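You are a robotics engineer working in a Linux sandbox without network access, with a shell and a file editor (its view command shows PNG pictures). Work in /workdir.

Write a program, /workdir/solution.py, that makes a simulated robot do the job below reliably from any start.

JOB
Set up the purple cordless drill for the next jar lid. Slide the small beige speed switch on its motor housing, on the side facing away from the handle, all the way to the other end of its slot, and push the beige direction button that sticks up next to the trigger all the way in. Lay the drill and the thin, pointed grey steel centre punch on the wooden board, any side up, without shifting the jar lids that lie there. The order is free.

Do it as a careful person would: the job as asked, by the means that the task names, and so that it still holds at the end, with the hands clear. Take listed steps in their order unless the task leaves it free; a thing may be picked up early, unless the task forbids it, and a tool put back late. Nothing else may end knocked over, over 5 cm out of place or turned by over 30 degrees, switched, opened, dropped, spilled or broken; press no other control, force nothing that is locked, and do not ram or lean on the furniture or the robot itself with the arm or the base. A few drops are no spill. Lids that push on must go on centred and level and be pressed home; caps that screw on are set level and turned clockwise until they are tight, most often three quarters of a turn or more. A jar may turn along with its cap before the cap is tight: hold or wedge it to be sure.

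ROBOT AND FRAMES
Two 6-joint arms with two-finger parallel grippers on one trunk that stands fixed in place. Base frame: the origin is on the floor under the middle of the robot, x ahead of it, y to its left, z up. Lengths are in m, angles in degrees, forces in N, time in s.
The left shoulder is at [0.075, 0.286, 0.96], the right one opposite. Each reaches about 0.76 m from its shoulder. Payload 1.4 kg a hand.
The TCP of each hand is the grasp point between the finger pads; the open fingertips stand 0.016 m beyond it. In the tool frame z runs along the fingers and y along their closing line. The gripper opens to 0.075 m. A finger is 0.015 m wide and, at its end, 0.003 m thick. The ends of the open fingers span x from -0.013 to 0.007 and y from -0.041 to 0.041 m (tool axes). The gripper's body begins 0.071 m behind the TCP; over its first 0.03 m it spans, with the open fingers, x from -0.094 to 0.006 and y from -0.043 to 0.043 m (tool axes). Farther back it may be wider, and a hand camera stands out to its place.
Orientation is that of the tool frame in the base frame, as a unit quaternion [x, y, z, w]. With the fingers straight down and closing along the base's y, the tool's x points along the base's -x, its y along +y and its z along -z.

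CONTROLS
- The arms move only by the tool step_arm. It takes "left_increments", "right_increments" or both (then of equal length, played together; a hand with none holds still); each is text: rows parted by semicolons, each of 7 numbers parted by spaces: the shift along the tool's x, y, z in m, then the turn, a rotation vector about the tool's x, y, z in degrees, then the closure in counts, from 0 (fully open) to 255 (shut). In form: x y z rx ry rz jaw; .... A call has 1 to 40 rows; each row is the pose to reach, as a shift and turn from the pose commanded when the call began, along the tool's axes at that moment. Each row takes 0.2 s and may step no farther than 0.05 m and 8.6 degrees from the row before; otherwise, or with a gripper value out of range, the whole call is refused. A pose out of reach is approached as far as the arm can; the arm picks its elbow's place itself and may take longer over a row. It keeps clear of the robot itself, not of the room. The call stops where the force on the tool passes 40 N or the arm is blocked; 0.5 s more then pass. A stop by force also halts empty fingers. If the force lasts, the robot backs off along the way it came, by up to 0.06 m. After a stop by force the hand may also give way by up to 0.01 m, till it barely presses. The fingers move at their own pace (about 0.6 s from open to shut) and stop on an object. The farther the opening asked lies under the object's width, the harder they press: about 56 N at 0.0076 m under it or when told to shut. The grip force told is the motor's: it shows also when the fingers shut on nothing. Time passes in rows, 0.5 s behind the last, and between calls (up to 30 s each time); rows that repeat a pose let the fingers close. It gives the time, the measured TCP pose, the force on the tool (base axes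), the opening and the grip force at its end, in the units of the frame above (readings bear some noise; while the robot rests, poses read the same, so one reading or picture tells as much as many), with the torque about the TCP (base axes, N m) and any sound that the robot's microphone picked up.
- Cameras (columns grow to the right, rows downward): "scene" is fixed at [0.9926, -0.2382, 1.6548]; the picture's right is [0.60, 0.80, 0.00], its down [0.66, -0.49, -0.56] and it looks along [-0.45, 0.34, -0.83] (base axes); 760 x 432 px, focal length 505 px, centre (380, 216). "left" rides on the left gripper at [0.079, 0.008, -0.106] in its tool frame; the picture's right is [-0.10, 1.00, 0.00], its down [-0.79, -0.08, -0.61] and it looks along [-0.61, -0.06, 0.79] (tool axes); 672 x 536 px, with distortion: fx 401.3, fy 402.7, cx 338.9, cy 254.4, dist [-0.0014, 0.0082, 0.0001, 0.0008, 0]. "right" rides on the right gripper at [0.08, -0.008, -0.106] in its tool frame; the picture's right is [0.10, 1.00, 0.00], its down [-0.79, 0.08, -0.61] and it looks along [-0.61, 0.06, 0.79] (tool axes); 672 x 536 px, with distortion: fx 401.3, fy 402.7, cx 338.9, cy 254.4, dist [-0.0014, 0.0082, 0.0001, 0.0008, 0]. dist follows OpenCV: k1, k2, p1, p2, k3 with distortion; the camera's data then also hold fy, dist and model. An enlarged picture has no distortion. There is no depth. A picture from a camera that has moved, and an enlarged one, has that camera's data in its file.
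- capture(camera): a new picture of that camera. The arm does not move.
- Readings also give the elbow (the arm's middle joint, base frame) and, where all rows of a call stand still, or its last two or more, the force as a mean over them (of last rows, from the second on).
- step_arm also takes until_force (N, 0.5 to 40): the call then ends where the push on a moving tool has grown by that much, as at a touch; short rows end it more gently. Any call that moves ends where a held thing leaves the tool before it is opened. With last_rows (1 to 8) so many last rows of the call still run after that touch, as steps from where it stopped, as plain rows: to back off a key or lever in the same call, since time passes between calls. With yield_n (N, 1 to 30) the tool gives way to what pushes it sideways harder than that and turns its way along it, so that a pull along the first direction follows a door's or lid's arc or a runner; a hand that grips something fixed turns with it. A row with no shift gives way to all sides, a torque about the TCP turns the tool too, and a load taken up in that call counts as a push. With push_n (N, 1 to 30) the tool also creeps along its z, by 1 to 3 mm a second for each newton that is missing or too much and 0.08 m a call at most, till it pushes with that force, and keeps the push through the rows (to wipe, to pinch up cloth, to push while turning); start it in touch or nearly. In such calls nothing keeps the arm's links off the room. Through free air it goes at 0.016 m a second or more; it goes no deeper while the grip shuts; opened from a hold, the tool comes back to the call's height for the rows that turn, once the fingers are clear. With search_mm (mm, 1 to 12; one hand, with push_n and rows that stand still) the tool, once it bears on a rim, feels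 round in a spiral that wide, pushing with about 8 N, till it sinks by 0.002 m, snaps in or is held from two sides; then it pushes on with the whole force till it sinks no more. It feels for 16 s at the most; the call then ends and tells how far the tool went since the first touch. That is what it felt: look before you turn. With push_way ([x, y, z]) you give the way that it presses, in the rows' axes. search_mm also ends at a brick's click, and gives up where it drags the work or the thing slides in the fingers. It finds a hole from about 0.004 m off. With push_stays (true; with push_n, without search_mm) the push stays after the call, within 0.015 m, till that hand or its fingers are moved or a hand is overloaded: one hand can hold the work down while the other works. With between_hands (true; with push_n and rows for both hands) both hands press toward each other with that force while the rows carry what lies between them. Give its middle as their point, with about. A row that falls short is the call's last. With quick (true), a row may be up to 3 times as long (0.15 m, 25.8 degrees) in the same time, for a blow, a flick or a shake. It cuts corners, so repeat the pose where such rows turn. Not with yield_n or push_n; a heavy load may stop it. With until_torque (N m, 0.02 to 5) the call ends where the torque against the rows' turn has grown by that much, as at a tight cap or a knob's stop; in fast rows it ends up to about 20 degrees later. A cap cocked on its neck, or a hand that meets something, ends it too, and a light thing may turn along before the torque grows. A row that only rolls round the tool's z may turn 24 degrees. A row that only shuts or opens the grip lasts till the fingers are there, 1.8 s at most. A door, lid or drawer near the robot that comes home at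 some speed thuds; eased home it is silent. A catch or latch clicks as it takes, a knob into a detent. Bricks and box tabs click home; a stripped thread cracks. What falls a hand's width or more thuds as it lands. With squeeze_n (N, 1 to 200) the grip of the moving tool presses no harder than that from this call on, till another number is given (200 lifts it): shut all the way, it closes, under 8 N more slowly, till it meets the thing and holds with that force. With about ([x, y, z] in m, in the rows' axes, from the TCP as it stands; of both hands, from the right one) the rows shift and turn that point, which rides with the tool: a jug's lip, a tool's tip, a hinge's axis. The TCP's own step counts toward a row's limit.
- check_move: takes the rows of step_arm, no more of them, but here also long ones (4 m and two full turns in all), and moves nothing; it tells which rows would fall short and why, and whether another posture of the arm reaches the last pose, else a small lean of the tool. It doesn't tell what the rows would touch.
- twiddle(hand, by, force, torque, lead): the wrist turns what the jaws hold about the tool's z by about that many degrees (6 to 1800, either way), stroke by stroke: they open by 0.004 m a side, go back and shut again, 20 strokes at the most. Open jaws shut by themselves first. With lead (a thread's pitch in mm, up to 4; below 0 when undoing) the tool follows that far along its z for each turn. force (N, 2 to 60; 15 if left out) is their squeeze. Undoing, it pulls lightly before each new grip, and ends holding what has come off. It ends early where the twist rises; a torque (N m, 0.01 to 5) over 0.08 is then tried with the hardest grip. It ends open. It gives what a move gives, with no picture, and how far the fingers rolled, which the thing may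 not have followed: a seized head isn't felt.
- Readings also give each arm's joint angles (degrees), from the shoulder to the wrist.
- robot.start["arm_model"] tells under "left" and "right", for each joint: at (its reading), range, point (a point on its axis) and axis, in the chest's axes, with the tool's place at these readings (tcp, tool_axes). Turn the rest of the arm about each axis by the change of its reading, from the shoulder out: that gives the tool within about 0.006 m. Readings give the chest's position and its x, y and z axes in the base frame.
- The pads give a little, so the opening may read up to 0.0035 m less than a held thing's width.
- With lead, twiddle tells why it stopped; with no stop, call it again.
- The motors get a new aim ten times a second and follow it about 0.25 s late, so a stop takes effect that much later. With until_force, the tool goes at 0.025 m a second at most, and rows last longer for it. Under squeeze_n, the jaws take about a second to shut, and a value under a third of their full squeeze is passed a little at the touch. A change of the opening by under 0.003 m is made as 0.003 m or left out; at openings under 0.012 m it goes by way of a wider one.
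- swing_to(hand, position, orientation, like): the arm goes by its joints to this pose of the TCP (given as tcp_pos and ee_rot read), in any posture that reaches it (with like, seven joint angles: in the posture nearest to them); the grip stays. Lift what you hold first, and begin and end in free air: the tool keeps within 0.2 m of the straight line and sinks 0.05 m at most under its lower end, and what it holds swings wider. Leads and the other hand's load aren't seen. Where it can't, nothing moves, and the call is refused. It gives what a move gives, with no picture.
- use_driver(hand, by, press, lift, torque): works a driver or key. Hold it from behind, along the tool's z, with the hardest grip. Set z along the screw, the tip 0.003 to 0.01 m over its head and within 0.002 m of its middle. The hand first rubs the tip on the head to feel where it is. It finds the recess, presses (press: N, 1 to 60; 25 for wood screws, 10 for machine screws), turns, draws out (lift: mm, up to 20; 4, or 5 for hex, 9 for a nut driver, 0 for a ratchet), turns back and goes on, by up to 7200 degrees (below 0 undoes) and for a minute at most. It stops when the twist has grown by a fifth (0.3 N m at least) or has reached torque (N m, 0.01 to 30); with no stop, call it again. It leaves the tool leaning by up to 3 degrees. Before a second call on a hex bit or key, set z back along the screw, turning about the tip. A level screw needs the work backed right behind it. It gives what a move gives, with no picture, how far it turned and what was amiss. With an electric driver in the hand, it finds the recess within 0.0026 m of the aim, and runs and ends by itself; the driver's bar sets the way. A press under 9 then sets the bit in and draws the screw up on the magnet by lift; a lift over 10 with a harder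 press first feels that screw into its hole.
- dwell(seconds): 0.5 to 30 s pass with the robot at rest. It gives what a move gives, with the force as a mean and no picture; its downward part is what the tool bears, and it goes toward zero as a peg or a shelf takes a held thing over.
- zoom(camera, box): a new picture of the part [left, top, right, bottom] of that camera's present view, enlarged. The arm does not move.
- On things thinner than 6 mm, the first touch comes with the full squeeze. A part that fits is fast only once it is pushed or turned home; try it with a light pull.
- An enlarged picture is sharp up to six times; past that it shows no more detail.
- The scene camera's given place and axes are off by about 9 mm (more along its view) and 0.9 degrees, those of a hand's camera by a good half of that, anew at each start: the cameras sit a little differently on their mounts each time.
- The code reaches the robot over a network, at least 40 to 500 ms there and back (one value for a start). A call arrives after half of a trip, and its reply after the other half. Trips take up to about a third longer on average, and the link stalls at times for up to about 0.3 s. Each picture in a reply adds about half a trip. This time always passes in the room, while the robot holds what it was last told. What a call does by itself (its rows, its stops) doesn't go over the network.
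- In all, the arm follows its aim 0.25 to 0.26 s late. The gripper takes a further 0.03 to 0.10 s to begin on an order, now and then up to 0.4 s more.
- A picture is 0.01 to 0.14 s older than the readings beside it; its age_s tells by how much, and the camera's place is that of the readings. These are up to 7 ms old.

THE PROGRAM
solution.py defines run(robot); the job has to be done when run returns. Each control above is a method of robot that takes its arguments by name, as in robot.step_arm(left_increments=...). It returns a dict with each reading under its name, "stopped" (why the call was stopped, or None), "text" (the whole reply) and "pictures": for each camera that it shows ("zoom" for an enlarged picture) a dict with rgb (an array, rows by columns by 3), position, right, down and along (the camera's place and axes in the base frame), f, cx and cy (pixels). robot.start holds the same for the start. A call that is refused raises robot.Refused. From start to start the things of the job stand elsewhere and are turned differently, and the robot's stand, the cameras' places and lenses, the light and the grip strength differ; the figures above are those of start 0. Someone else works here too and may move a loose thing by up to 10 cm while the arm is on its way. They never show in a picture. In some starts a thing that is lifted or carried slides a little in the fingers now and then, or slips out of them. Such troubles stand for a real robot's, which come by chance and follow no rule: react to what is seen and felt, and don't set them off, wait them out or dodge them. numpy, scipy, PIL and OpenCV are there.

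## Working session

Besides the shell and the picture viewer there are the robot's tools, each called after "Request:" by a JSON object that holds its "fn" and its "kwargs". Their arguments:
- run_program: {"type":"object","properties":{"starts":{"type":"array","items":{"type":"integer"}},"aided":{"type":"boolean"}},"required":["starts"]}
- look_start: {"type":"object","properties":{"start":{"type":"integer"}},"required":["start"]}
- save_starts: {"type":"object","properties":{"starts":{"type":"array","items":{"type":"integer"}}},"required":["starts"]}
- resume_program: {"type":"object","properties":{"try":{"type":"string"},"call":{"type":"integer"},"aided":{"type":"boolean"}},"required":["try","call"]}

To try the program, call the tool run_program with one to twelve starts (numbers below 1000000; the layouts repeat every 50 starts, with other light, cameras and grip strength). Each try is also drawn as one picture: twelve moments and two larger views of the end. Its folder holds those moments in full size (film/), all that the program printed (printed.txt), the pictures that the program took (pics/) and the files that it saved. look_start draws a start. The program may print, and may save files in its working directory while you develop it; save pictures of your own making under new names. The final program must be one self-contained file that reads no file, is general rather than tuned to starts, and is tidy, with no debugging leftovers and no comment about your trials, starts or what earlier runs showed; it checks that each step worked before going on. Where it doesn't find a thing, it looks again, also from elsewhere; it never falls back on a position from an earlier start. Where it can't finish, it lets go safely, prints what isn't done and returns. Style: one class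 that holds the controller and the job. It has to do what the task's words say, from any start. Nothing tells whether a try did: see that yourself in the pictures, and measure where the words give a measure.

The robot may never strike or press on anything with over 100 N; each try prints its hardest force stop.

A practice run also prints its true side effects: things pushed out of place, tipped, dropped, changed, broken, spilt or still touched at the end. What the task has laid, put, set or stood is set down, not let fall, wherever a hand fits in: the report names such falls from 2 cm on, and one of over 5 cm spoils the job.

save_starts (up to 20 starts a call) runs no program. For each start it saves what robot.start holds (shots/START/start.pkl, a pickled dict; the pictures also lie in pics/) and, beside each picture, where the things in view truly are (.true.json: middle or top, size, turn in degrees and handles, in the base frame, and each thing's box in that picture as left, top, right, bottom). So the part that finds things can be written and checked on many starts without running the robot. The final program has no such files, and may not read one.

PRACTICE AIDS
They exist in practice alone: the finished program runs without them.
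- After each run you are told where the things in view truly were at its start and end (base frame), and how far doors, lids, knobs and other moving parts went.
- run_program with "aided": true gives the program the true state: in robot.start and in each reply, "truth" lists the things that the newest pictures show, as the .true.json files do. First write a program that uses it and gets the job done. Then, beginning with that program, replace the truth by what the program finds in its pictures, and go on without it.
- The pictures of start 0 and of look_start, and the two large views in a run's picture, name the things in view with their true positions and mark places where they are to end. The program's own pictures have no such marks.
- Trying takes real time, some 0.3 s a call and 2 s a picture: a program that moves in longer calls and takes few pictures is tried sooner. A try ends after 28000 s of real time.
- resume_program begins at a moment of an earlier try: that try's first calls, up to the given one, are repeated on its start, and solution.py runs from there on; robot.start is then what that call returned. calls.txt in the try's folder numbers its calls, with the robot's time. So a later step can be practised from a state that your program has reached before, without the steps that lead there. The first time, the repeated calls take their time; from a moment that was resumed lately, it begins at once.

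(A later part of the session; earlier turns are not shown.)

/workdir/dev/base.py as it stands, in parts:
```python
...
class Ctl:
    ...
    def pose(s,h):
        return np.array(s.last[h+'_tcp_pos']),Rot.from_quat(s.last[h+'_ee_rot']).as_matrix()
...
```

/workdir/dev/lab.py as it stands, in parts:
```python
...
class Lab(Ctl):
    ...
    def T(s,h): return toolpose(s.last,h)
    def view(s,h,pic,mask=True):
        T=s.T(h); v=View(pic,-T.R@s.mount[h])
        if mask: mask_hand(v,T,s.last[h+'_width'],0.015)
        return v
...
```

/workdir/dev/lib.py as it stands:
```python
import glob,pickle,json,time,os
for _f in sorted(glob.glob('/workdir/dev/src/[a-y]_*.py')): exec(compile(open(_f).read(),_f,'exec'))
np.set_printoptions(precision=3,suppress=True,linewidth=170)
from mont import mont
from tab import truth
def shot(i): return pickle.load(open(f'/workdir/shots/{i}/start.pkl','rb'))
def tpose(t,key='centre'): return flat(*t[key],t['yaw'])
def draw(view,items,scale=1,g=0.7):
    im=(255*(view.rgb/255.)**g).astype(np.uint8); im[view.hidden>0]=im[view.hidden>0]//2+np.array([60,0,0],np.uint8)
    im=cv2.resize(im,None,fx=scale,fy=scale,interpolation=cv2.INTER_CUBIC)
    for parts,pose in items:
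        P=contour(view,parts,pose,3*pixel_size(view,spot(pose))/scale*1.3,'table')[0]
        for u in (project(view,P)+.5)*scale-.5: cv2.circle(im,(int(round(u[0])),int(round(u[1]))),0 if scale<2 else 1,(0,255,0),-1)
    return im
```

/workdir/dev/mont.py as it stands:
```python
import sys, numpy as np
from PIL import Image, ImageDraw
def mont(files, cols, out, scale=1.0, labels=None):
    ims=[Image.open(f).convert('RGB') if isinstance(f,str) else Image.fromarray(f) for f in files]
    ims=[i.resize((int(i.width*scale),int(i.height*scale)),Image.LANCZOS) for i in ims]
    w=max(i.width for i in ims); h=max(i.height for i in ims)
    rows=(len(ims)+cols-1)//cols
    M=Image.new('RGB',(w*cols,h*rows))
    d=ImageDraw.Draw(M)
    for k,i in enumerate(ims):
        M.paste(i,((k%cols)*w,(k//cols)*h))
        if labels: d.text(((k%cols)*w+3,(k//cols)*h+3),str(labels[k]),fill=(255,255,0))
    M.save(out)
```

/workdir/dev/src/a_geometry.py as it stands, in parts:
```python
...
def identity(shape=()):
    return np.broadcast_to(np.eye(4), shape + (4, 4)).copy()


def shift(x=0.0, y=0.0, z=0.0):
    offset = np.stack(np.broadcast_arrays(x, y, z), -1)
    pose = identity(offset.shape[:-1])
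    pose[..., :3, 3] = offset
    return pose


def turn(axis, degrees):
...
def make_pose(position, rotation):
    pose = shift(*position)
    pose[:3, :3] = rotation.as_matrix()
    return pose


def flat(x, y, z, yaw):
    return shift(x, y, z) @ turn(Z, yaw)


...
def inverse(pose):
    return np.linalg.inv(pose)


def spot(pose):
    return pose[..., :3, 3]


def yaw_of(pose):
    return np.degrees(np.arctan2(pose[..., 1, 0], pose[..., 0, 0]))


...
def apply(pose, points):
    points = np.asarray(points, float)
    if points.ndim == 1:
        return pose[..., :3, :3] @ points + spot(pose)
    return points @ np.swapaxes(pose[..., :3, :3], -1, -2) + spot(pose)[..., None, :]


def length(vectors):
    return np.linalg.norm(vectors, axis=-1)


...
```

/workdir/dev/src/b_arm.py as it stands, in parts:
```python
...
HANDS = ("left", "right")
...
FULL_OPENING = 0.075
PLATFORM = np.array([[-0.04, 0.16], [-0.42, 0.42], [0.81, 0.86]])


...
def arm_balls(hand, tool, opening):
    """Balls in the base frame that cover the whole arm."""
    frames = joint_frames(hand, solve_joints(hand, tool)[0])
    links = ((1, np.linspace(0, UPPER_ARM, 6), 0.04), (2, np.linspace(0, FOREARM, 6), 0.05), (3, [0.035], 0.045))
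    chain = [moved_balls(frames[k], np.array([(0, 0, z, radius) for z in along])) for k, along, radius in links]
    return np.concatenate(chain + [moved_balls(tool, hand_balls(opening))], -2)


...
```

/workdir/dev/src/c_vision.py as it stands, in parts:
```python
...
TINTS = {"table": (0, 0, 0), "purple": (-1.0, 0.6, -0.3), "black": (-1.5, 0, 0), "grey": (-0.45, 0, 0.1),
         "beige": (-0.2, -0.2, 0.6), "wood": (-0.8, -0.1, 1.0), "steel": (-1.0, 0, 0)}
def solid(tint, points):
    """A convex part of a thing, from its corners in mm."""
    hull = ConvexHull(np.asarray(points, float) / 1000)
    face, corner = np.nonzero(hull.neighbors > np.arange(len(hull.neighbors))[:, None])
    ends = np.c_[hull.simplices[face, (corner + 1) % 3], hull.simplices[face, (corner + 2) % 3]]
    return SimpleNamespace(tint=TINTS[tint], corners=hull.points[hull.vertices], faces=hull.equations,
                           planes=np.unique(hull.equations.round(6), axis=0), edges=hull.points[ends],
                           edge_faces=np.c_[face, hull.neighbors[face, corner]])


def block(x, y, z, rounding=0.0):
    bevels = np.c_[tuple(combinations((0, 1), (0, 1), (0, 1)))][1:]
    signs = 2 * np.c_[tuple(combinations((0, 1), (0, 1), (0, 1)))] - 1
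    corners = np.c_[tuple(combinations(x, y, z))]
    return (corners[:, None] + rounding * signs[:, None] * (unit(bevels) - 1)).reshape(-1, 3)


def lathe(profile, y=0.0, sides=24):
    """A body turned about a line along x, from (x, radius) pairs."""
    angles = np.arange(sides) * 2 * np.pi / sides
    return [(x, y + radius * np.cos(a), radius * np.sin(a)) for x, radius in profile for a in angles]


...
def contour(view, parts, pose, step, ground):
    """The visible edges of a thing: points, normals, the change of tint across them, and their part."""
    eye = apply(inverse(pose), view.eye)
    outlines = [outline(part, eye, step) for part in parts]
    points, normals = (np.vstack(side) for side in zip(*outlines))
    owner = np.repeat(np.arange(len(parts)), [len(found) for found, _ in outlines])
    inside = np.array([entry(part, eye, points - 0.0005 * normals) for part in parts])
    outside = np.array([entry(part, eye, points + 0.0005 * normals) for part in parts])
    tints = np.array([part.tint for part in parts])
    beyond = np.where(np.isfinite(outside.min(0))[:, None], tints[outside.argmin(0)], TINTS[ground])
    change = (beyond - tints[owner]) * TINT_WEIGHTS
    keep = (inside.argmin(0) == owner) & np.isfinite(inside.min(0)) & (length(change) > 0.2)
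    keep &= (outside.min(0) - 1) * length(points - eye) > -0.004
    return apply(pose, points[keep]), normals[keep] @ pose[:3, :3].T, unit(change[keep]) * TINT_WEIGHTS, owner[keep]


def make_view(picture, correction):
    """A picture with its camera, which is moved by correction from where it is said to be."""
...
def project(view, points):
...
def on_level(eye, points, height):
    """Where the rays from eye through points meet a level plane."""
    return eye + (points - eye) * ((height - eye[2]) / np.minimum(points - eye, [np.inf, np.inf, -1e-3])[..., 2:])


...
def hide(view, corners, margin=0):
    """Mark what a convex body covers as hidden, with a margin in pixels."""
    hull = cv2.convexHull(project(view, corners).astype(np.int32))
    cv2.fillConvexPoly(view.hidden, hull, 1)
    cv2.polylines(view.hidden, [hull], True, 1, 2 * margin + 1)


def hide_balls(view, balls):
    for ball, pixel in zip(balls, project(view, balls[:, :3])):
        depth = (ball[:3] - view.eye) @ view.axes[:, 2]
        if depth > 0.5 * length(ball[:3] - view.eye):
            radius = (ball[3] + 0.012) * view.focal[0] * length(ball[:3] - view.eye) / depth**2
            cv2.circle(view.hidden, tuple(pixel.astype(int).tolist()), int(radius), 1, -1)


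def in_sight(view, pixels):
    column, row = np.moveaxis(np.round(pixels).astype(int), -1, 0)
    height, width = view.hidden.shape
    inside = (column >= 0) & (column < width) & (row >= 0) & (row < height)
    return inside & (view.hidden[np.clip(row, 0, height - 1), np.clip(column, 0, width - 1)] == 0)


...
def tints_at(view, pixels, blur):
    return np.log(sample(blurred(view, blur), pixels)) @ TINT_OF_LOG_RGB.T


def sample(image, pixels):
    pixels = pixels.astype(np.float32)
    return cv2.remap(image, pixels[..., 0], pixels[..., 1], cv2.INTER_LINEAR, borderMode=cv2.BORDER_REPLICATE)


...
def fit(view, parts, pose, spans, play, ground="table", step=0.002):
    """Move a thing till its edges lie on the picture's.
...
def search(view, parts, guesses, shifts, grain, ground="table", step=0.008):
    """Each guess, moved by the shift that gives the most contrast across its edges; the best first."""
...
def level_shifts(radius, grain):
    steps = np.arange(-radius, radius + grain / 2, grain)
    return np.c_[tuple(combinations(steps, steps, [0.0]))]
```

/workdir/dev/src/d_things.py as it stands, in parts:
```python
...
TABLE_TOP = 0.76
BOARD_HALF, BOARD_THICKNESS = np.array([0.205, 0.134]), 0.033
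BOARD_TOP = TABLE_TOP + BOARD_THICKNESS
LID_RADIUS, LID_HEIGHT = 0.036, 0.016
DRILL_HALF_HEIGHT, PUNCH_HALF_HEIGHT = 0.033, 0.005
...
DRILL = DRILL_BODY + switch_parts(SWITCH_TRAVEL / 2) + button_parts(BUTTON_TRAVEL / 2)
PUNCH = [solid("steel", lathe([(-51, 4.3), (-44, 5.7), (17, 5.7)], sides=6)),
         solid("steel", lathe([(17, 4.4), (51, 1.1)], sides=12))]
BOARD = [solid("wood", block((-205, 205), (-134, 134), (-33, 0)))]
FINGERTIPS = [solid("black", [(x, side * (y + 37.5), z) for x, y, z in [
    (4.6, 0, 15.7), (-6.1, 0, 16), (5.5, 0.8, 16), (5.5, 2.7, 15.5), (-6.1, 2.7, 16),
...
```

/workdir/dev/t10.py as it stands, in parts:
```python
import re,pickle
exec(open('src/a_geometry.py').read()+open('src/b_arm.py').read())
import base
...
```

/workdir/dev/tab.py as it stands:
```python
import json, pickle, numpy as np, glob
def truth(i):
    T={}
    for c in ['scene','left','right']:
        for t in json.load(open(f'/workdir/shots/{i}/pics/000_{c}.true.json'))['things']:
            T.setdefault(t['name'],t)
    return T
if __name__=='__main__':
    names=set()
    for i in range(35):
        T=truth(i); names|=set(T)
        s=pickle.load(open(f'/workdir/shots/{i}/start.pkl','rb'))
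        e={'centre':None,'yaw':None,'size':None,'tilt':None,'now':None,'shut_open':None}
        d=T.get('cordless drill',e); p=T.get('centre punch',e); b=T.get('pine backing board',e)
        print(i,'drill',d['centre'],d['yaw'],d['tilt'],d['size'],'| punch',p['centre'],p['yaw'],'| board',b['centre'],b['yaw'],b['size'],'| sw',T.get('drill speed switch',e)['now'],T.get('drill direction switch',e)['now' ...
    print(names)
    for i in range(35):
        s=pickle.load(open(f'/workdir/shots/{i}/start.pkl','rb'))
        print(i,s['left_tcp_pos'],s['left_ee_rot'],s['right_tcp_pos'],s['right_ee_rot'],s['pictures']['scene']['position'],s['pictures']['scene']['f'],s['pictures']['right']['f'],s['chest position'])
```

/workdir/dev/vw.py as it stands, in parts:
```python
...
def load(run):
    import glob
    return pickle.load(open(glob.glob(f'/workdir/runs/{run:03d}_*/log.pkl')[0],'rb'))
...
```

```bash
cd /workdir/dev; python3 - <<'E'
import re
s=open('src/b_arm.py').read()
s=s.replace("PLATFORM = np.array([[-0.04, 0.16], [-0.42, 0.42], [0.81, 0.86]])\n","")
open('src/b_arm.py','w').write(s)
s=open('src/c_vision.py').read()
s=s.replace('''def block(x, y, z''','''def moved_parts(pose, parts):
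    return [solid(part.tint, 1000 * apply(pose, part.corners)) for part in parts]


def block(x, y, z''')
s=s.replace("SimpleNamespace(tint=TINTS[tint], corners","SimpleNamespace(tint=tint, corners").replace("np.array([part.tint for part in parts])","np.array([TINTS[part.tint] for part in parts])")
open('src/c_vision.py','w').write(s)
s=open('src/d_things.py').read()
s=s.replace("FINGERTIPS = [",'''PLATFORM = solid("black", block((-80, 161), (-431, 431), (799, 863)))  # carries the arms
MAST = solid("black", [(y, z, x) for x, y, z in lathe([(863, 25.5), (1500, 25.5)], -49, 16)])
FINGERTIPS = [''')
open('src/d_things.py','w').write(s)
E
cat > src/e_find.py <<'E'
# ----------------------------------------------------------------------- finding things in a wide view

CELL = 0.004
MAP_ORIGIN = np.array([-0.1, -0.8])
MAP = MAP_ORIGIN + CELL * np.moveaxis(np.indices((300, 400)), 0, -1)
LEVEL_PLAY = (0.03, 0.03, 0.002, 0.01, 0.01, 0.3)


def cells_of(points):
    index = np.round((points[..., :2] - MAP_ORIGIN) / CELL).astype(np.int32)
    return np.clip(index[..., 0], 0, MAP.shape[0] - 1), np.clip(index[..., 1], 0, MAP.shape[1] - 1)


def map_points(height):
    return np.dstack([MAP, np.full(MAP.shape[:2], height)])


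def area_under(*bodies):
    """The cells of the map under convex bodies, each given by its corners."""
    area = np.zeros(MAP.shape[:2], np.uint8)
    for corners in bodies:
        cv2.fillConvexPoly(area, cv2.convexHull(np.stack(cells_of(corners)[::-1], -1)), 1)
    return area > 0


def distance_to(area):
    return CELL * cv2.distanceTransform((~area).astype(np.uint8), cv2.DIST_L2, cv2.DIST_MASK_PRECISE).clip(0, 500)


def top_view(view, height):
    """The tints of the map's cells against the table's own, and which cells are in sight."""
    pixels = project(view, map_points(height))
    tints, seen = tints_at(view, pixels, 0.5), in_sight(view, pixels)
    shown = tints[seen]
    if len(shown) < 100:
        raise RuntimeError("the camera doesn't show the table")
    pale = shown[shown[:, 2] <= np.percentile(shown[:, 2], 5) + 0.25]
    return tints - np.median(pale[pale[:, 0] >= np.percentile(pale[:, 0], 30)], axis=0), seen


def window_mean(image, half_length, half_width, yaw):
    """The mean of a map over a turned rectangle round each cell."""
    count = int(np.hypot(half_length, half_width) / CELL) + 1
    local = (CELL * (np.moveaxis(np.indices((2 * count + 1,) * 2), 0, -1) - count)) @ turn(Z, yaw)[:2, :2]
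    kernel = np.clip(([half_length, half_width] - np.abs(local)) / CELL + 0.5, 0, 1).prod(-1)
    return cv2.filter2D(image.astype(np.float32), -1, kernel / kernel.sum(), borderType=cv2.BORDER_CONSTANT)


def peaks(score, least, apart):
    """The cells where a map of scores has its peaks, the highest first."""
    tops = (score >= ndimage.maximum_filter(score, int(2 * apart / CELL) + 1)) & (score > least)
    cells = []
    for cell in sorted(map(tuple, np.argwhere(tops)), key=lambda cell: -score[cell]):
        if all(length(MAP[cell] - MAP[other]) > apart for other in cells):
            cells.append(cell)
    return cells


def edge_margin(board, points):
    """How far inside the board's outline points lie."""
    return (BOARD_HALF - np.abs((points - spot(board)) @ board[:3, :2])).min(-1)


def resting_place(view, board, point, rise):
    """Where a point seen in a view lies, if it is rise above the board or the table."""
    on_board = on_level(view.eye, point, BOARD_TOP + rise)
    if board is not None and edge_margin(board, on_board) > 0:
        return on_board
    return on_level(view.eye, point, TABLE_TOP + rise)


def ground_of(pose, half_height):
    return "wood" if pose[2, 3] - half_height > TABLE_TOP + BOARD_THICKNESS / 2 else "table"


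def camera_correction(view):
    """How the camera truly stands against its given place, from the robot's platform and mast."""
    said = shift(*view.eye)
    seen = fit(view, moved_parts(inverse(said), [PLATFORM, MAST]), said, (40, 30, 20, 14, 10, 6, 4, 3),
               (0.009, 0.009, 0.009, 0.01, 0.01, 0.01), step=0.01)
    return said @ inverse(seen.pose) if seen.quality > 0.5 else identity()


def fit_board(view, guess):
    return fit(view, BOARD, guess, (25, 18, 12, 8, 6, 4, 3), (0.05, 0.05, 0.008, 0.012, 0.012, 0.3), step=0.005)


def find_board(view):
    """The board's top: a wooden rectangle with something else all round it."""
    tints, seen = top_view(view, BOARD_TOP - 0.01)
    wood = np.clip((tints[..., 2] - 0.3) / 0.15, -1, 1) * seen
    yaws = np.arange(0, 180, 6)
    scores = []
    for yaw in yaws:
        inner, outer = BOARD_HALF + 0.01, BOARD_HALF + 0.04
        rim = window_mean(wood, *outer, yaw) * outer.prod() - window_mean(wood, *inner, yaw) * inner.prod()
        inside, outside = window_mean(wood, *BOARD_HALF, yaw), -rim / (outer.prod() - inner.prod())
        scores.append(np.maximum(inside, 0) * np.maximum(outside, 0))
    for cell in peaks(np.max(scores, 0), 0.1, 0.1)[:3]:
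        centre = on_level(view.eye, np.r_[MAP[cell], BOARD_TOP - 0.01], BOARD_TOP)
        found = fit_board(view, flat(*centre, yaws[np.argmax(scores, 0)[cell]]))
        if found.quality > 0.55 and found.seen > 0.45:
            return flat(*on_level(view.eye, spot(found.pose), BOARD_TOP), yaw_of(found.pose))
    return None


def find_lids(view, board):
    """The middles of the round, pale things on the board."""
    height = BOARD_TOP + LID_HEIGHT / 2
    tints, seen = top_view(view, height)
    on_board = (edge_margin(board, map_points(height)) > 0) & seen
    if not on_board.any():
        return []
    bare = (tints[..., 2] < 0.45 * np.median(tints[on_board, 2])) & on_board
    disc = cv2.getStructuringElement(cv2.MORPH_ELLIPSE, (int(2 * LID_RADIUS / CELL) + 1,) * 2)
    filled = cv2.filter2D(bare.astype(np.float32), -1, disc / disc.sum())
    return [np.r_[MAP[cell], BOARD_TOP] for cell in peaks(filled, 0.4, 1.7 * LID_RADIUS)]


def find_drill(view, board):
    """The drill, by its outline near something purple."""
    height = TABLE_TOP + 0.05
    tints, seen = top_view(view, height)
    purple = window_mean(np.clip(tints[..., 1] - 0.6 * np.abs(tints[..., 2] + 0.2) - 0.1, 0, 0.2) * seen, 0.04, 0.04, 0)
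    for cell in peaks(purple, 0.01, 0.15)[:3]:
        middle = resting_place(view, board, np.r_[MAP[cell], height], 0.05) - (0.05 - DRILL_HALF_HEIGHT) * UP
        guesses = flat(*middle, np.arange(0, 360, 10)) @ shift(y=-0.03)
        ground = ground_of(guesses[0], DRILL_HALF_HEIGHT)
        starts = search(view, DRILL, guesses, level_shifts(0.08, 0.008), 0.008, ground)[:3]
        found = max((fit(view, DRILL, start, (14, 10, 8, 6, 4, 3, 2), (0.03, 0.03, 0.008, 0.04, 0.04, 0.3), ground, 0.004)
                     for start in starts), key=lambda result: result.quality)
        if found.quality > 0.5 and found.seen > 0.5:
            return flat(*on_level(view.eye, spot(found.pose), middle[2]), yaw_of(found.pose))
    return None


def punch_guesses(view, board):
    """Poses of thin, dark, colourless bars of about the punch's length, the likeliest first."""
    height = TABLE_TOP + PUNCH_HALF_HEIGHT
    tints, seen = top_view(view, height)
    round_about = np.dstack([ndimage.median_filter(tints[::2, ::2, k], 7) for k in range(3)])
    round_about = cv2.resize(round_about, tints.shape[1::-1])
    darker, cooler = (round_about - tints)[..., 0], (round_about - tints)[..., 2]
    on_wood = np.clip(round_about[..., 2] / 0.5, 0, 1)
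    colour = np.abs(tints[..., 1]) + np.abs(tints[..., 2]) * (1 - on_wood)
    bar = np.clip((1 - on_wood) * darker + on_wood * cooler, 0, 0.5) * (colour < 0.45) * seen
    yaws = np.arange(0, 180, 7.5)
    scores = [window_mean(bar, 0.038, 0.005, yaw) - 2 * window_mean(bar, 0.075, 0.03, yaw) for yaw in yaws]
    return [flat(*resting_place(view, board, np.r_[MAP[cell], height], PUNCH_HALF_HEIGHT), yaws[np.argmax(scores, 0)[cell]])
            for cell in peaks(np.max(scores, 0), 0.06, 0.05)]


def fit_punch(view, guess, radius, play=LEVEL_PLAY):
    """The punch near a guess, with its tip at either end."""
    ground = ground_of(guess, PUNCH_HALF_HEIGHT)
    results = []
    for end in (0, 180):
        guesses = guess @ turn(Z, end + np.arange(-9, 10, 3))
        start = search(view, PUNCH, guesses, level_shifts(radius, 0.002), 0.002, ground, 0.003)[0]
        results.append(fit(view, PUNCH, start, (3, 2, 1.5, 1, 1), play, ground, 0.001))
    return max(results, key=lambda result: result.quality * min(result.seen, 0.8))


E
cat > t14.py <<'E'
from lib import *
import sys
def sview(s):
    pic=s['pictures']['scene']
    def mk(C):
        v=make_view(pic,C)
        for h in HANDS: hide_balls(v,arm_balls(h,make_pose(s[h+'_tcp_pos'],Rotation.from_quat(s[h+'_ee_rot'])),0.075))
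        return v
    v=mk(camera_correction(mk(identity())))
    for p in (PLATFORM,MAST): hide(v,p.corners,3)
    return v
def wrap(a,m=360): return (a+m/2)%m-m/2
if __name__=='__main__':
  for i in map(int,sys.argv[1:]):
    s=shot(i); T=truth(i); v=sview(s); t0=time.time()
    B=find_board(v); t1=time.time(); D=find_drill(v,B); t2=time.time()
    out=[i]
    b=T['pine backing board']
    out+=['B',None if B is None else (round(1000*length(spot(B)[:2]-b['centre'][:2])),round(wrap(yaw_of(B)-b['yaw'],180)))]
    d=T.get('cordless drill')
    out+=['D',None if D is None else (round(1000*length(spot(D)-d['centre'])),round(wrap(yaw_of(D)-d['yaw'])))]
    if D is not None:
        for p in DRILL: hide(v,apply(D,p.corners),3)
    if B is not None:
        L=apply(flat(*b['centre'][:2],0.793,b['yaw']),[[.065,-.041,0],[.157,.063,0]])
        out+=['L',[round(1000*length(L-l).min()) for l in find_lids(v,B)]]
    G=punch_guesses(v,B); p=T.get('centre punch')
    e=[round(1000*length(spot(g)-p['centre'])) for g in G] if p else []
    out+=['P',len(G),[(k,x) for k,x in enumerate(e) if x<50] if p else 'unseen',round(t1-t0,1),round(t2-t1,1),round(time.time()-t2,1)]
    print(*out,flush=True)
E
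(python3 t14.py $(seq 0 24) > /tmp/a.txt 2>&1 &  python3 t14.py $(seq 25 49) > /tmp/b.txt 2>&1; wait); cat /tmp/a.txt /tmp/b.txt
```

```text
0 B (4, 0) D (6, 0) L [11, 10] P 31 [(0, 18)] 0.7 1.0 0.8
1 B (6, 0) D (5, 0) L [11, 10] P 20 [(1, 10)] 0.7 1.1 0.7
2 B (4, 0) D (6, 0) L [9, 9] P 25 [(3, 18)] 0.7 1.1 0.7
3 B (5, -1) D (7, 0) L [16, 15, 177] P 32 [(2, 18)] 0.7 1.0 0.8
4 B (1, 0) D (4, 0) L [10, 9] P 24 [(3, 14)] 0.7 1.2 0.8
5 B (10, 0) D (9, 0) L [18, 15, 258] P 27 [(0, 32)] 0.7 1.1 0.7
6 B (3, 0) D (2, 0) L [8, 11] P 34 [(0, 19)] 0.7 1.0 0.8
7 B None D (9, 0) P 16 [(3, 21)] 0.6 1.0 0.5
8 B (8, 0) D (8, 0) L [17, 13] P 28 [(0, 16)] 0.6 1.0 0.7
9 B (3, 0) D (2, 0) L [13, 12, 161] P 21 [(1, 17)] 0.8 1.2 0.7
10 B (5, 0) D (5, 0) L [9, 11] P 25 [(0, 13)] 0.7 1.1 0.7
11 B (1, 0) D (0, 0) L [3, 6, 192] P 23 [(1, 18)] 0.7 1.1 0.6
12 B (5, 0) D (6, 0) L [9, 11] P 24 [(1, 6)] 0.7 1.2 0.7
13 B (12, 0) D (18, 0) L [17, 15] P 14 [(0, 26)] 0.6 1.0 0.5
14 B (13, 0) D (9, 0) L [21, 20, 167] P 25 [(0, 23)] 0.6 1.0 0.7
15 B (8, 1) D (6, 0) L [14, 12] P 25 [(0, 16)] 0.7 1.1 0.7
16 B (7, 0) D (7, 0) L [14, 15] P 24 [(0, 6)] 0.7 1.0 0.7
17 B (4, 0) D (6, 0) L [6, 6] P 18 [(2, 19)] 0.7 1.1 0.7
18 B (6, 0) D (5, 0) L [8, 8] P 21 [(2, 21)] 0.7 1.1 0.6
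19 B (6, 1) D (5, 0) L [8, 7] P 24 [(0, 23)] 0.7 1.1 0.6
20 B (4, -1) D (5, 0) L [7, 6, 157] P 25 [(0, 8)] 0.7 1.1 0.7
21 B (9, 0) D (10, 0) L [17, 18] P 26 [(0, 25)] 0.7 1.0 0.7
22 B (6, 0) D (7, 0) L [13, 14] P 24 [(1, 6)] 0.7 1.1 0.6
23 B (7, -1) D (11, -1) L [16, 17, 160] P 23 [(0, 27)] 0.6 1.0 0.6
24 B (2, 0) D (2, 0) L [8, 6] P 17 [(1, 13)] 0.7 1.1 0.6
25 B (2, 0) D (3, 0) L [5, 4] P 19 [(0, 14)] 0.8 1.1 0.7
26 B (6, 0) D (4, 0) L [15, 12] P 22 [(0, 4)] 0.8 1.2 0.7
27 B (2, 0) D (5, 0) L [5, 1] P 26 [(0, 10)] 0.7 1.2 0.8
28 B None D (7, 0) P 12 [(1, 14)] 0.7 1.1 0.5
29 B (5, 0) D (6, 0) L [11, 12] P 24 [(0, 25)] 0.7 1.1 0.7
30 B (8, 1) D (9, 0) L [15, 12] P 26 [(0, 7)] 0.6 1.1 0.7
31 B (6, 0) D (7, 0) L [14, 14, 159] P 27 [(1, 25)] 0.7 1.2 0.8
32 B None D (19, -1) P 8 [(0, 11)] 0.6 1.1 0.5
33 B None D (6, 0) P 13 [(0, 9)] 0.7 1.1 0.6
34 B (7, 0) D (6, 0) L [15, 14] P 30 [(5, 23)] 0.7 1.2 0.8
35 B (5, 0) D (5, 0) L [7, 7] P 26 [(0, 18)] 0.7 1.2 0.7
36 B (6, 0) D (7, 0) L [12, 11] P 29 [(0, 17)] 0.7 1.2 0.8
37 B (8, 0) D (9, 0) L [17, 16] P 18 [(0, 4)] 0.7 1.1 0.6
38 B (9, 0) D (9, 0) L [8, 10] P 34 [(2, 20)] 0.6 1.0 0.8
39 B (9, 0) D (9, 0) L [14, 11] P 22 [(0, 20)] 0.6 1.1 0.7
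40 B (5, 0) D (5, 0) L [7, 8] P 26 [(1, 11)] 0.7 1.1 0.7
41 B (5, 0) D (6, 0) L [18, 14, 173] P 21 [(5, 19)] 0.8 1.1 0.6
42 B (1, 0) D (3, 0) L [57, 169] P 22 [(0, 21)] 0.7 1.1 0.7
43 B (7, -1) D (8, 0) L [11, 8] P 25 [(0, 4)] 0.7 1.1 0.7
44 B (6, 0) D (5, 0) L [11, 10, 169] P 25 [(8, 15)] 0.6 1.0 0.7
45 B (9, -1) D (7, 0) L [22, 19] P 23 [(0, 31)] 0.6 1.0 0.7
46 B (3, -1) D (5, 0) L [7, 10] P 31 [(0, 11)] 0.7 1.1 0.8
47 B (4, 0) D (6, 0) L [10, 7] P 29 [(1, 7)] 0.6 1.1 0.8
48 B (7, 0) D (6, 0) L [18, 19] P 16 [(0, 12)] 0.7 1.2 0.6
49 B (5, 0) D (8, 0) L [6, 10] P 25 [(0, 13)] 0.7 1.1 0.8
```

```bash
cd /workdir/dev; cat > t15.py <<'E'
from t14 import *
ims=[];labs=[]
for i in (3,5,7,28,42,44,23,41):
    s=shot(i); T=truth(i); v=sview(s); b=T['pine backing board']; B=flat(*b['centre'][:2],0.793,b['yaw'])
    g=np.moveaxis(np.indices((300,440)),0,-1)[...,::-1]*0.001-[0.22,0.15]
    P=apply(B,np.dstack([g,np.full(g.shape[:2],0.008)]).reshape(-1,3)).reshape(300,440,3)
    px=project(v,P); im=sample(v.rgb,px); t=tints_at(v,px,0.5)
    tv,seen=top_view(v,0.783); ref=(tints_at(v,project(v,map_points(0.783)),0.5)-tv)[0,0]; print(i,ref)
    w=np.clip((t[...,2]-ref[2])*170+60,0,255).astype(np.uint8)
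    for l in ((.065,-.041),(.157,.063)): cv2.circle(im,(int(l[0]*1000+220),int(l[1]*1000+150)),36,(0,255,0))
    ims+=[im,np.dstack([w]*3)]; labs+=[i,i]
mont(ims,4,'/workdir/view/boards.png',0.9,labs)
E
python3 t15.py
```

```text
3 [ 5.064  0.077 -0.136]
5 [ 5.358  0.053 -0.121]
7 [ 3.888  0.092 -0.499]
28 [ 3.907  0.114 -0.474]
42 [ 5.42   0.051 -0.113]
44 [ 5.161  0.045 -0.199]
23 [ 5.387  0.026 -0.109]
41 [ 5.147  0.075 -0.094]
```

View /workdir/view/boards.png

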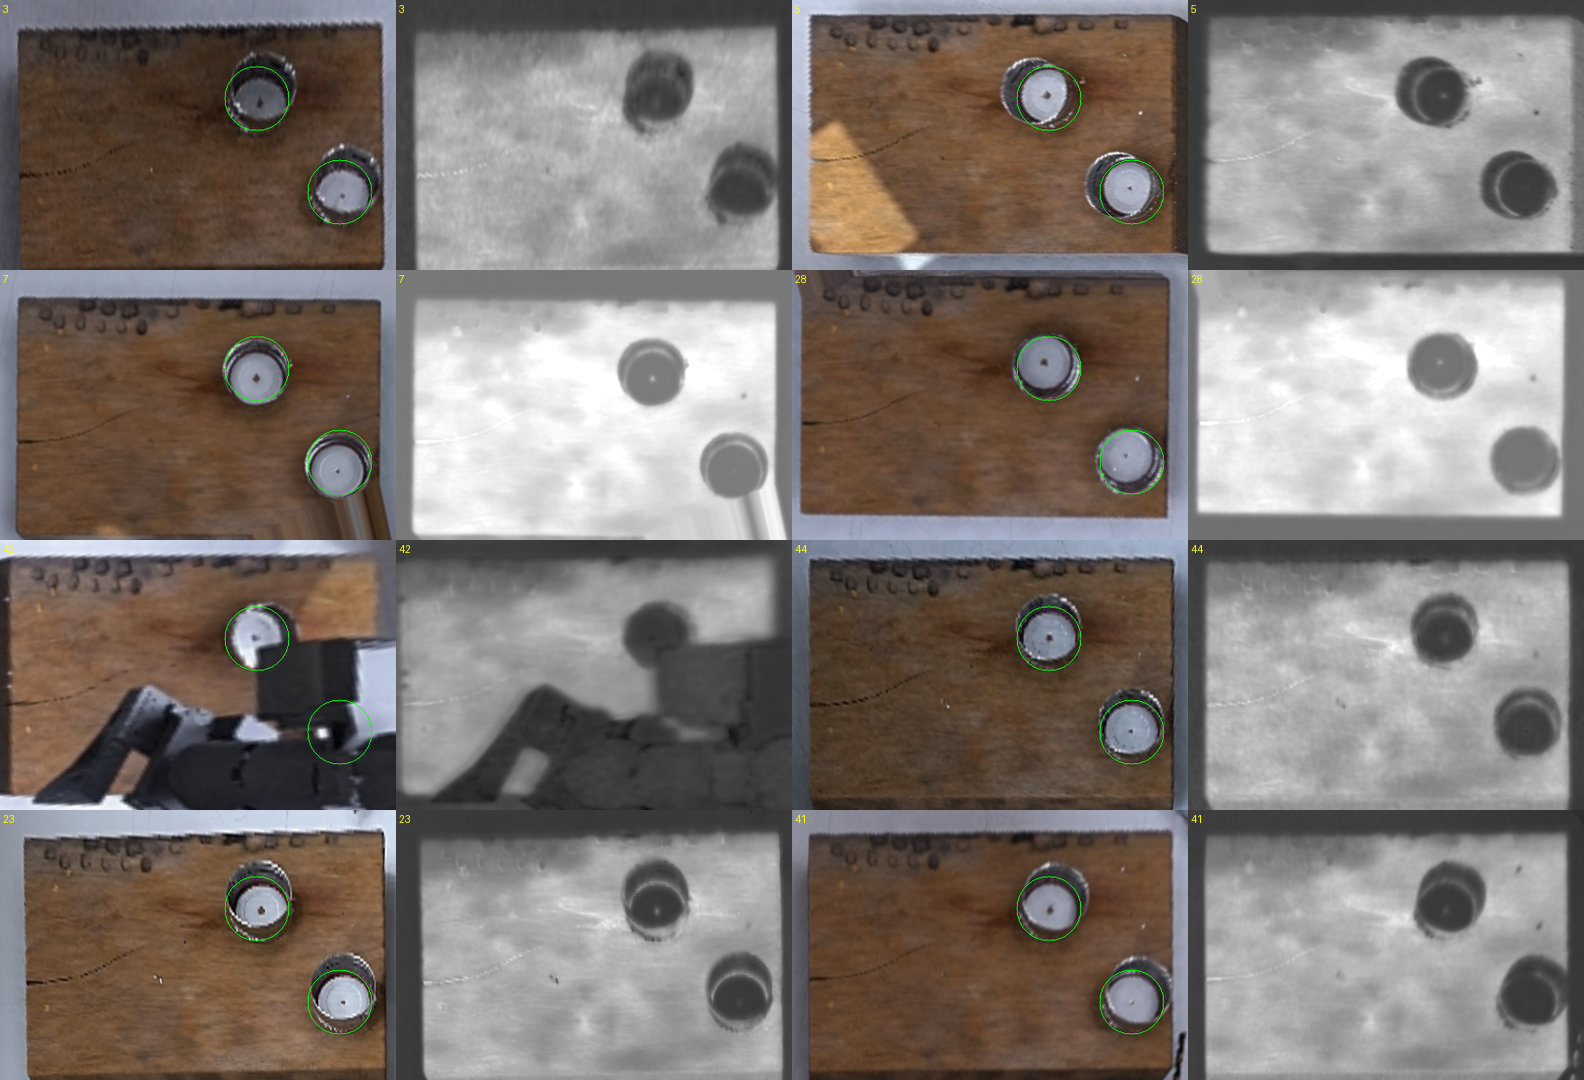

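```bash
cd /workdir/dev; python3 - <<'E'
s=open('src/e_find.py').read()
s=s.replace('''    shown = tints[seen]
    if len(shown) < 100:
        raise RuntimeError("the camera doesn't show the table")
    pale = shown[shown[:, 2] <= np.percentile(shown[:, 2], 5) + 0.25]
    return tints - np.median(pale[pale[:, 0] >= np.percentile(pale[:, 0], 30)], axis=0), seen
''','''    pale = tints[seen & (np.abs(tints[..., 2]) < 0.35)]
    if len(pale) < 100:
        return tints, np.zeros_like(seen)
    return tints - np.median(pale[pale[:, 0] >= np.percentile(pale[:, 0], 40)], axis=0), seen
''')
s=s.replace("height = BOARD_TOP + LID_HEIGHT / 2\n","height = BOARD_TOP + 0.85 * LID_HEIGHT\n").replace("< 0.45 * np.median(tints[on_board, 2])","< 0.4 * np.median(tints[on_board, 2])").replace("peaks(filled, 0.4, 1.7","peaks(filled, 0.5, 1.7")
s=s.replace("on_board = (edge_margin(board, map_points(height)) > 0) & seen","on_board = (edge_margin(board, map_points(height)) > 0.005) & seen")
open('src/e_find.py','w').write(s)
E
(python3 t14.py $(seq 0 24) > /tmp/a.txt 2>&1 &  python3 t14.py $(seq 25 49) > /tmp/b.txt 2>&1; wait); cat /tmp/a.txt /tmp/b.txt | cut -d' ' -f1-16 | paste - -
cat > t16.py <<'E'
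from t14 import *
ims=[];labs=[]
for i in (1,2,4,7,13,19,24,30,33,37,42,44):
    L=pickle.load(open(f'/workdir/runs/015_start{i}/log.pkl','rb')); s=[o for t,o in L if t=='scene'][0]; v=sview(s)
    C=camera_correction(make_view(s['pictures']['scene'],identity())); T=truth(i)
    for t,o in L:
        if t.startswith('zoom') and t[5:] in T:
            z=make_view(o['pictures']['zoom'],C); g=tpose(T[t[5:]]); t0=time.time(); f=fit_punch(z,g,0.03)
            print(i,t,round(f.quality,2),round(f.seen,2),(spot(inverse(g)@f.pose)*1000).round(),round(wrap(yaw_of(f.pose)-yaw_of(g))),round(time.time()-t0,2))
            ims.append(cv2.resize(draw(z,[(PUNCH,f.pose)],2),(480,340),interpolation=cv2.INTER_AREA)); labs.append(i)
mont(ims,4,'/workdir/view/p.png',1,labs)
E
python3 t16.py
```

```text
0 B (4, 0) D (6, 0) L [6, 7] P 31 [(0, 18)] 0.8 1.2	1 B (6, 0) D (5, 0) L [6, 6] P 20 [(1, 10)] 0.7 1.1
2 B (4, 0) D (6, 0) L [5, 4] P 25 [(3, 18)] 0.7 1.2	3 B (5, -1) D (7, 0) L [8, 6] P 32 [(2, 18)] 0.7 1.1
4 B (1, 0) D (4, 0) L [2, 1] P 24 [(3, 14)] 0.7 1.2	5 B (10, 0) D (9, 0) L [9, 10] P 27 [(0, 32)] 0.7 1.1
6 B (3, 0) D (2, 0) L [3, 3] P 34 [(0, 19)] 0.7 1.1	7 B (7, 0) D (9, 0) L [8, 9] P 16 [(0, 21)] 0.7 1.1
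8 B (8, 0) D (8, 0) L [9, 8] P 28 [(0, 16)] 0.7 1.1	9 B (3, 0) D (2, 0) L [5, 7, 157] P 21 [(1, 17)] 0.7
10 B (5, 0) D (5, 0) L [6, 4] P 25 [(0, 13)] 0.7 1.2	11 B (1, 0) D (0, 0) L [2, 4, 183] P 23 [(1, 18)] 0.7
12 B (5, 0) D (6, 0) L [6, 5] P 24 [(1, 6)] 0.7 1.1	13 B (12, 0) D (18, 0) L [11, 13] P 22 [(0, 26)] 0.7 1.1
14 B (13, 0) D (9, 0) L [12, 11, 164] P 26 [(0, 23)] 0.7	15 B (8, 1) D (6, 0) L [8, 9] P 25 [(0, 16)] 0.7 1.2
16 B (7, 0) D (7, 0) L [8, 9] P 24 [(0, 6)] 0.7 1.1	17 B (4, 0) D (6, 0) L [6, 6] P 18 [(2, 19)] 0.6 1.1
18 B (6, 0) D (5, 0) L [3, 5] P 21 [(2, 21)] 0.7 1.2	19 B (6, 1) D (5, 0) L [5, 5] P 24 [(0, 23)] 0.7 1.2
20 B (4, -1) D (5, 0) L [4, 6] P 25 [(0, 8)] 0.7 1.1	21 B (9, 0) D (10, 0) L [13, 12] P 27 [(0, 25)] 0.7 1.1
22 B (6, 0) D (7, 0) L [6, 7] P 23 [(1, 6)] 0.7 1.2	23 B (7, -1) D (11, -1) L [9, 6] P 23 [(0, 27)] 0.7 1.2
24 B (2, 0) D (2, 0) L [4, 1] P 17 [(1, 13)] 0.7 1.1	25 B (2, 0) D (3, 0) L [3, 4] P 19 [(0, 14)] 0.8 1.1
26 B (6, 0) D (4, 0) L [7, 4] P 22 [(0, 4)] 0.8 1.1	27 B (2, 0) D (5, 0) L [3, 1] P 26 [(0, 10)] 0.7 1.1
28 B (9, 1) D (7, 0) L [7, 4] P 12 [(1, 14)] 0.7 1.1	29 B (5, 0) D (6, 0) L [7, 7] P 24 [(0, 25)] 0.7 1.1
30 B (8, 1) D (9, 0) L [12, 6] P 26 [(0, 7)] 0.6 1.1	31 B (6, 0) D (7, 0) L [9, 8] P 27 [(1, 25)] 0.7 1.2
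32 B (16, 0) D (19, -1) L [17, 16] P 15 [(0, 11)] 0.7 1.1	33 B (2, 0) D (6, 0) L [4, 4] P 20 [(0, 9)] 0.7 1.0
34 B (7, 0) D (6, 0) L [9, 6] P 30 [(5, 23)] 0.6 1.0	35 B (5, 0) D (5, 0) L [4, 6] P 26 [(0, 18)] 0.6 1.0
36 B (6, 0) D (7, 0) L [8, 10] P 29 [(0, 17)] 0.7 1.1	37 B (8, 0) D (9, 0) L [12, 9] P 20 [(0, 4)] 0.6 1.0
38 B (9, 0) D (9, 0) L [9, 10] P 34 [(2, 20)] 0.6 1.0	39 B (9, 0) D (9, 0) L [12, 8] P 22 [(0, 20)] 0.6 1.0
40 B (5, 0) D (5, 0) L [5, 5] P 26 [(1, 11)] 0.7 1.2	41 B (5, 0) D (6, 0) L [10, 6] P 21 [(5, 19)] 0.7 1.1
42 B (1, 0) D (3, 0) L [54] P 22 [(0, 21)] 0.8 1.2 0.7	43 B (7, -1) D (8, 0) L [5, 5] P 25 [(0, 4)] 0.7 1.2
44 B (6, 0) D (5, 0) L [7, 5] P 26 [(8, 15)] 0.7 1.1	45 B (9, -1) D (7, 0) L [11, 10] P 23 [(0, 31)] 0.7 1.1
46 B (3, -1) D (5, 0) L [2, 5] P 31 [(0, 11)] 0.7 1.2	47 B (4, 0) D (6, 0) L [5, 7] P 29 [(1, 7)] 0.7 1.1
48 B (7, 0) D (6, 0) L [9, 13] P 17 [(0, 12)] 0.6 1.0	49 B (5, 0) D (8, 0) L [6, 8] P 25 [(0, 13)] 0.6 1.1Traceback (most recent call last):
  File "/workdir/dev/t16.py", line 4, in <module>
    L=pickle.load(open(f'/workdir/runs/015_start{i}/log.pkl','rb')); s=[o for t,o in L if t=='scene'][0]; v=sview(s)
                                                                                                            ~~~~~^^^
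  File "/workdir/dev/t14.py", line 9, in sview
    v=mk(camera_correction(mk(identity())))
                           ~~^^^^^^^^^^^^
  File "/workdir/dev/t14.py", line 7, in mk
    for h in HANDS: hide_balls(v,arm_balls(h,make_pose(s[h+'_tcp_pos'],Rotation.from_quat(s[h+'_ee_rot'])),0.075))
                                                       ~^^^^^^^^^^^^^^
KeyError: 'left_tcp_pos'
```

View /workdir/view/p.png

```text
The path /workdir/view/p.png does not exist. Please provide a valid path.
```

```bash
cd /workdir/dev; python3 - <<'E'
s=open('src/e_find.py').read()
s=s.replace('''    bare = (tints[..., 2] < 0.4 * np.median(tints[on_board, 2])) & on_board
''','''    wood = np.median(tints[on_board], axis=0)
    bare = (tints[..., 2] < 0.4 * wood[2]) & on_board
    white = window_mean(bare & (tints[..., 0] > wood[0] + 0.25), 0.025, 0.025, 0) > 0.2
''').replace("peaks(filled, 0.5, 1.7 * LID_RADIUS)]","peaks(filled, 0.45, 1.7 * LID_RADIUS) if white[cell]]")
open('src/e_find.py','w').write(s)
E
sed -i "s/s=\[o for t,o in L if t=='scene'\]\[0\];/k=[t for t,o in L].index('scene'); s={**L[k-1][1],**L[k][1]};/" t16.py; python3 t16.py; python3 t14.py 3 9 11 14 23 41 44
```

```text
1 zoom centre punch 0.77 1.0 [-5. -5. -0.] -179 0.16
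1 zoom chalk marker 0.18 1.0 [37.  4. -0.] 6 0.19
2 zoom centre punch 0.36 1.0 [5. 6. 0.] 4 0.16
2 zoom chalk marker 0.15 1.0 [-37. -10.   0.] 6 0.17
4 zoom centre punch 0.77 1.0 [ 1.  2. -0.] 180 0.22
4 zoom chalk marker 0.11 1.0 [-27. -15.  -0.] 1 0.19
7 zoom centre punch 0.54 1.0 [ 2.  4. -0.] -180 0.19
13 zoom centre punch 0.89 1.0 [ 5. -1. -0.] 180 0.18
13 zoom chalk marker 0.08 0.33 [-10. -31.   0.] 6 0.19
19 zoom centre punch 0.26 1.0 [-15.   4.   0.] 175 0.19
19 zoom chalk marker 0.1 1.0 [-21.  32.  -0.] -8 0.19
24 zoom centre punch 0.57 1.0 [ 7.  0. -0.] 179 0.19
24 zoom chalk marker 0.08 1.0 [-31.  -9.   0.] -175 0.17
30 zoom centre punch 0.53 1.0 [-4. -5. -0.] -178 0.18
30 zoom chalk marker 0.18 1.0 [-23. -15.  -0.] 0 0.18
33 zoom centre punch 0.49 1.0 [-2. -1. -0.] -180 0.19
33 zoom chalk marker 0.12 0.67 [-19. -23.   0.] -173 0.2
37 zoom centre punch 0.87 1.0 [-10.  -4.  -1.] -180 0.18
37 zoom chalk marker 0.12 1.0 [ 28. -13.   0.] 172 0.18
42 zoom centre punch 0.6 0.86 [34. -0. -0.] 0 0.19
42 zoom chalk marker 0.0 0.0 [ -3. -42.   0.] -9 0.16
44 zoom centre punch 0.67 1.0 [-2. -7. -0.] 180 0.18
44 zoom chalk marker 0.0 0.0 [ -3. -42.   0.] -9 0.16
3 B (5, -1) D (7, 0) L [8, 6, 158] P 32 [(2, 18)] 0.7 1.0 0.9
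9 B (3, 0) D (2, 0) L [5, 7, 157] P 21 [(1, 17)] 0.7 1.1 0.6
11 B (1, 0) D (0, 0) L [2, 4, 183] P 23 [(1, 18)] 0.7 1.1 0.7
14 B (13, 0) D (9, 0) L [12, 11, 164] P 26 [(0, 23)] 0.7 1.0 0.7
23 B (7, -1) D (11, -1) L [9, 6, 148, 237] P 23 [(0, 27)] 0.7 1.2 0.7
41 B (5, 0) D (6, 0) L [10, 6] P 21 [(5, 19)] 0.7 1.2 0.6
44 B (6, 0) D (5, 0) L [7, 5] P 26 [(8, 15)] 0.6 1.0 0.7
```

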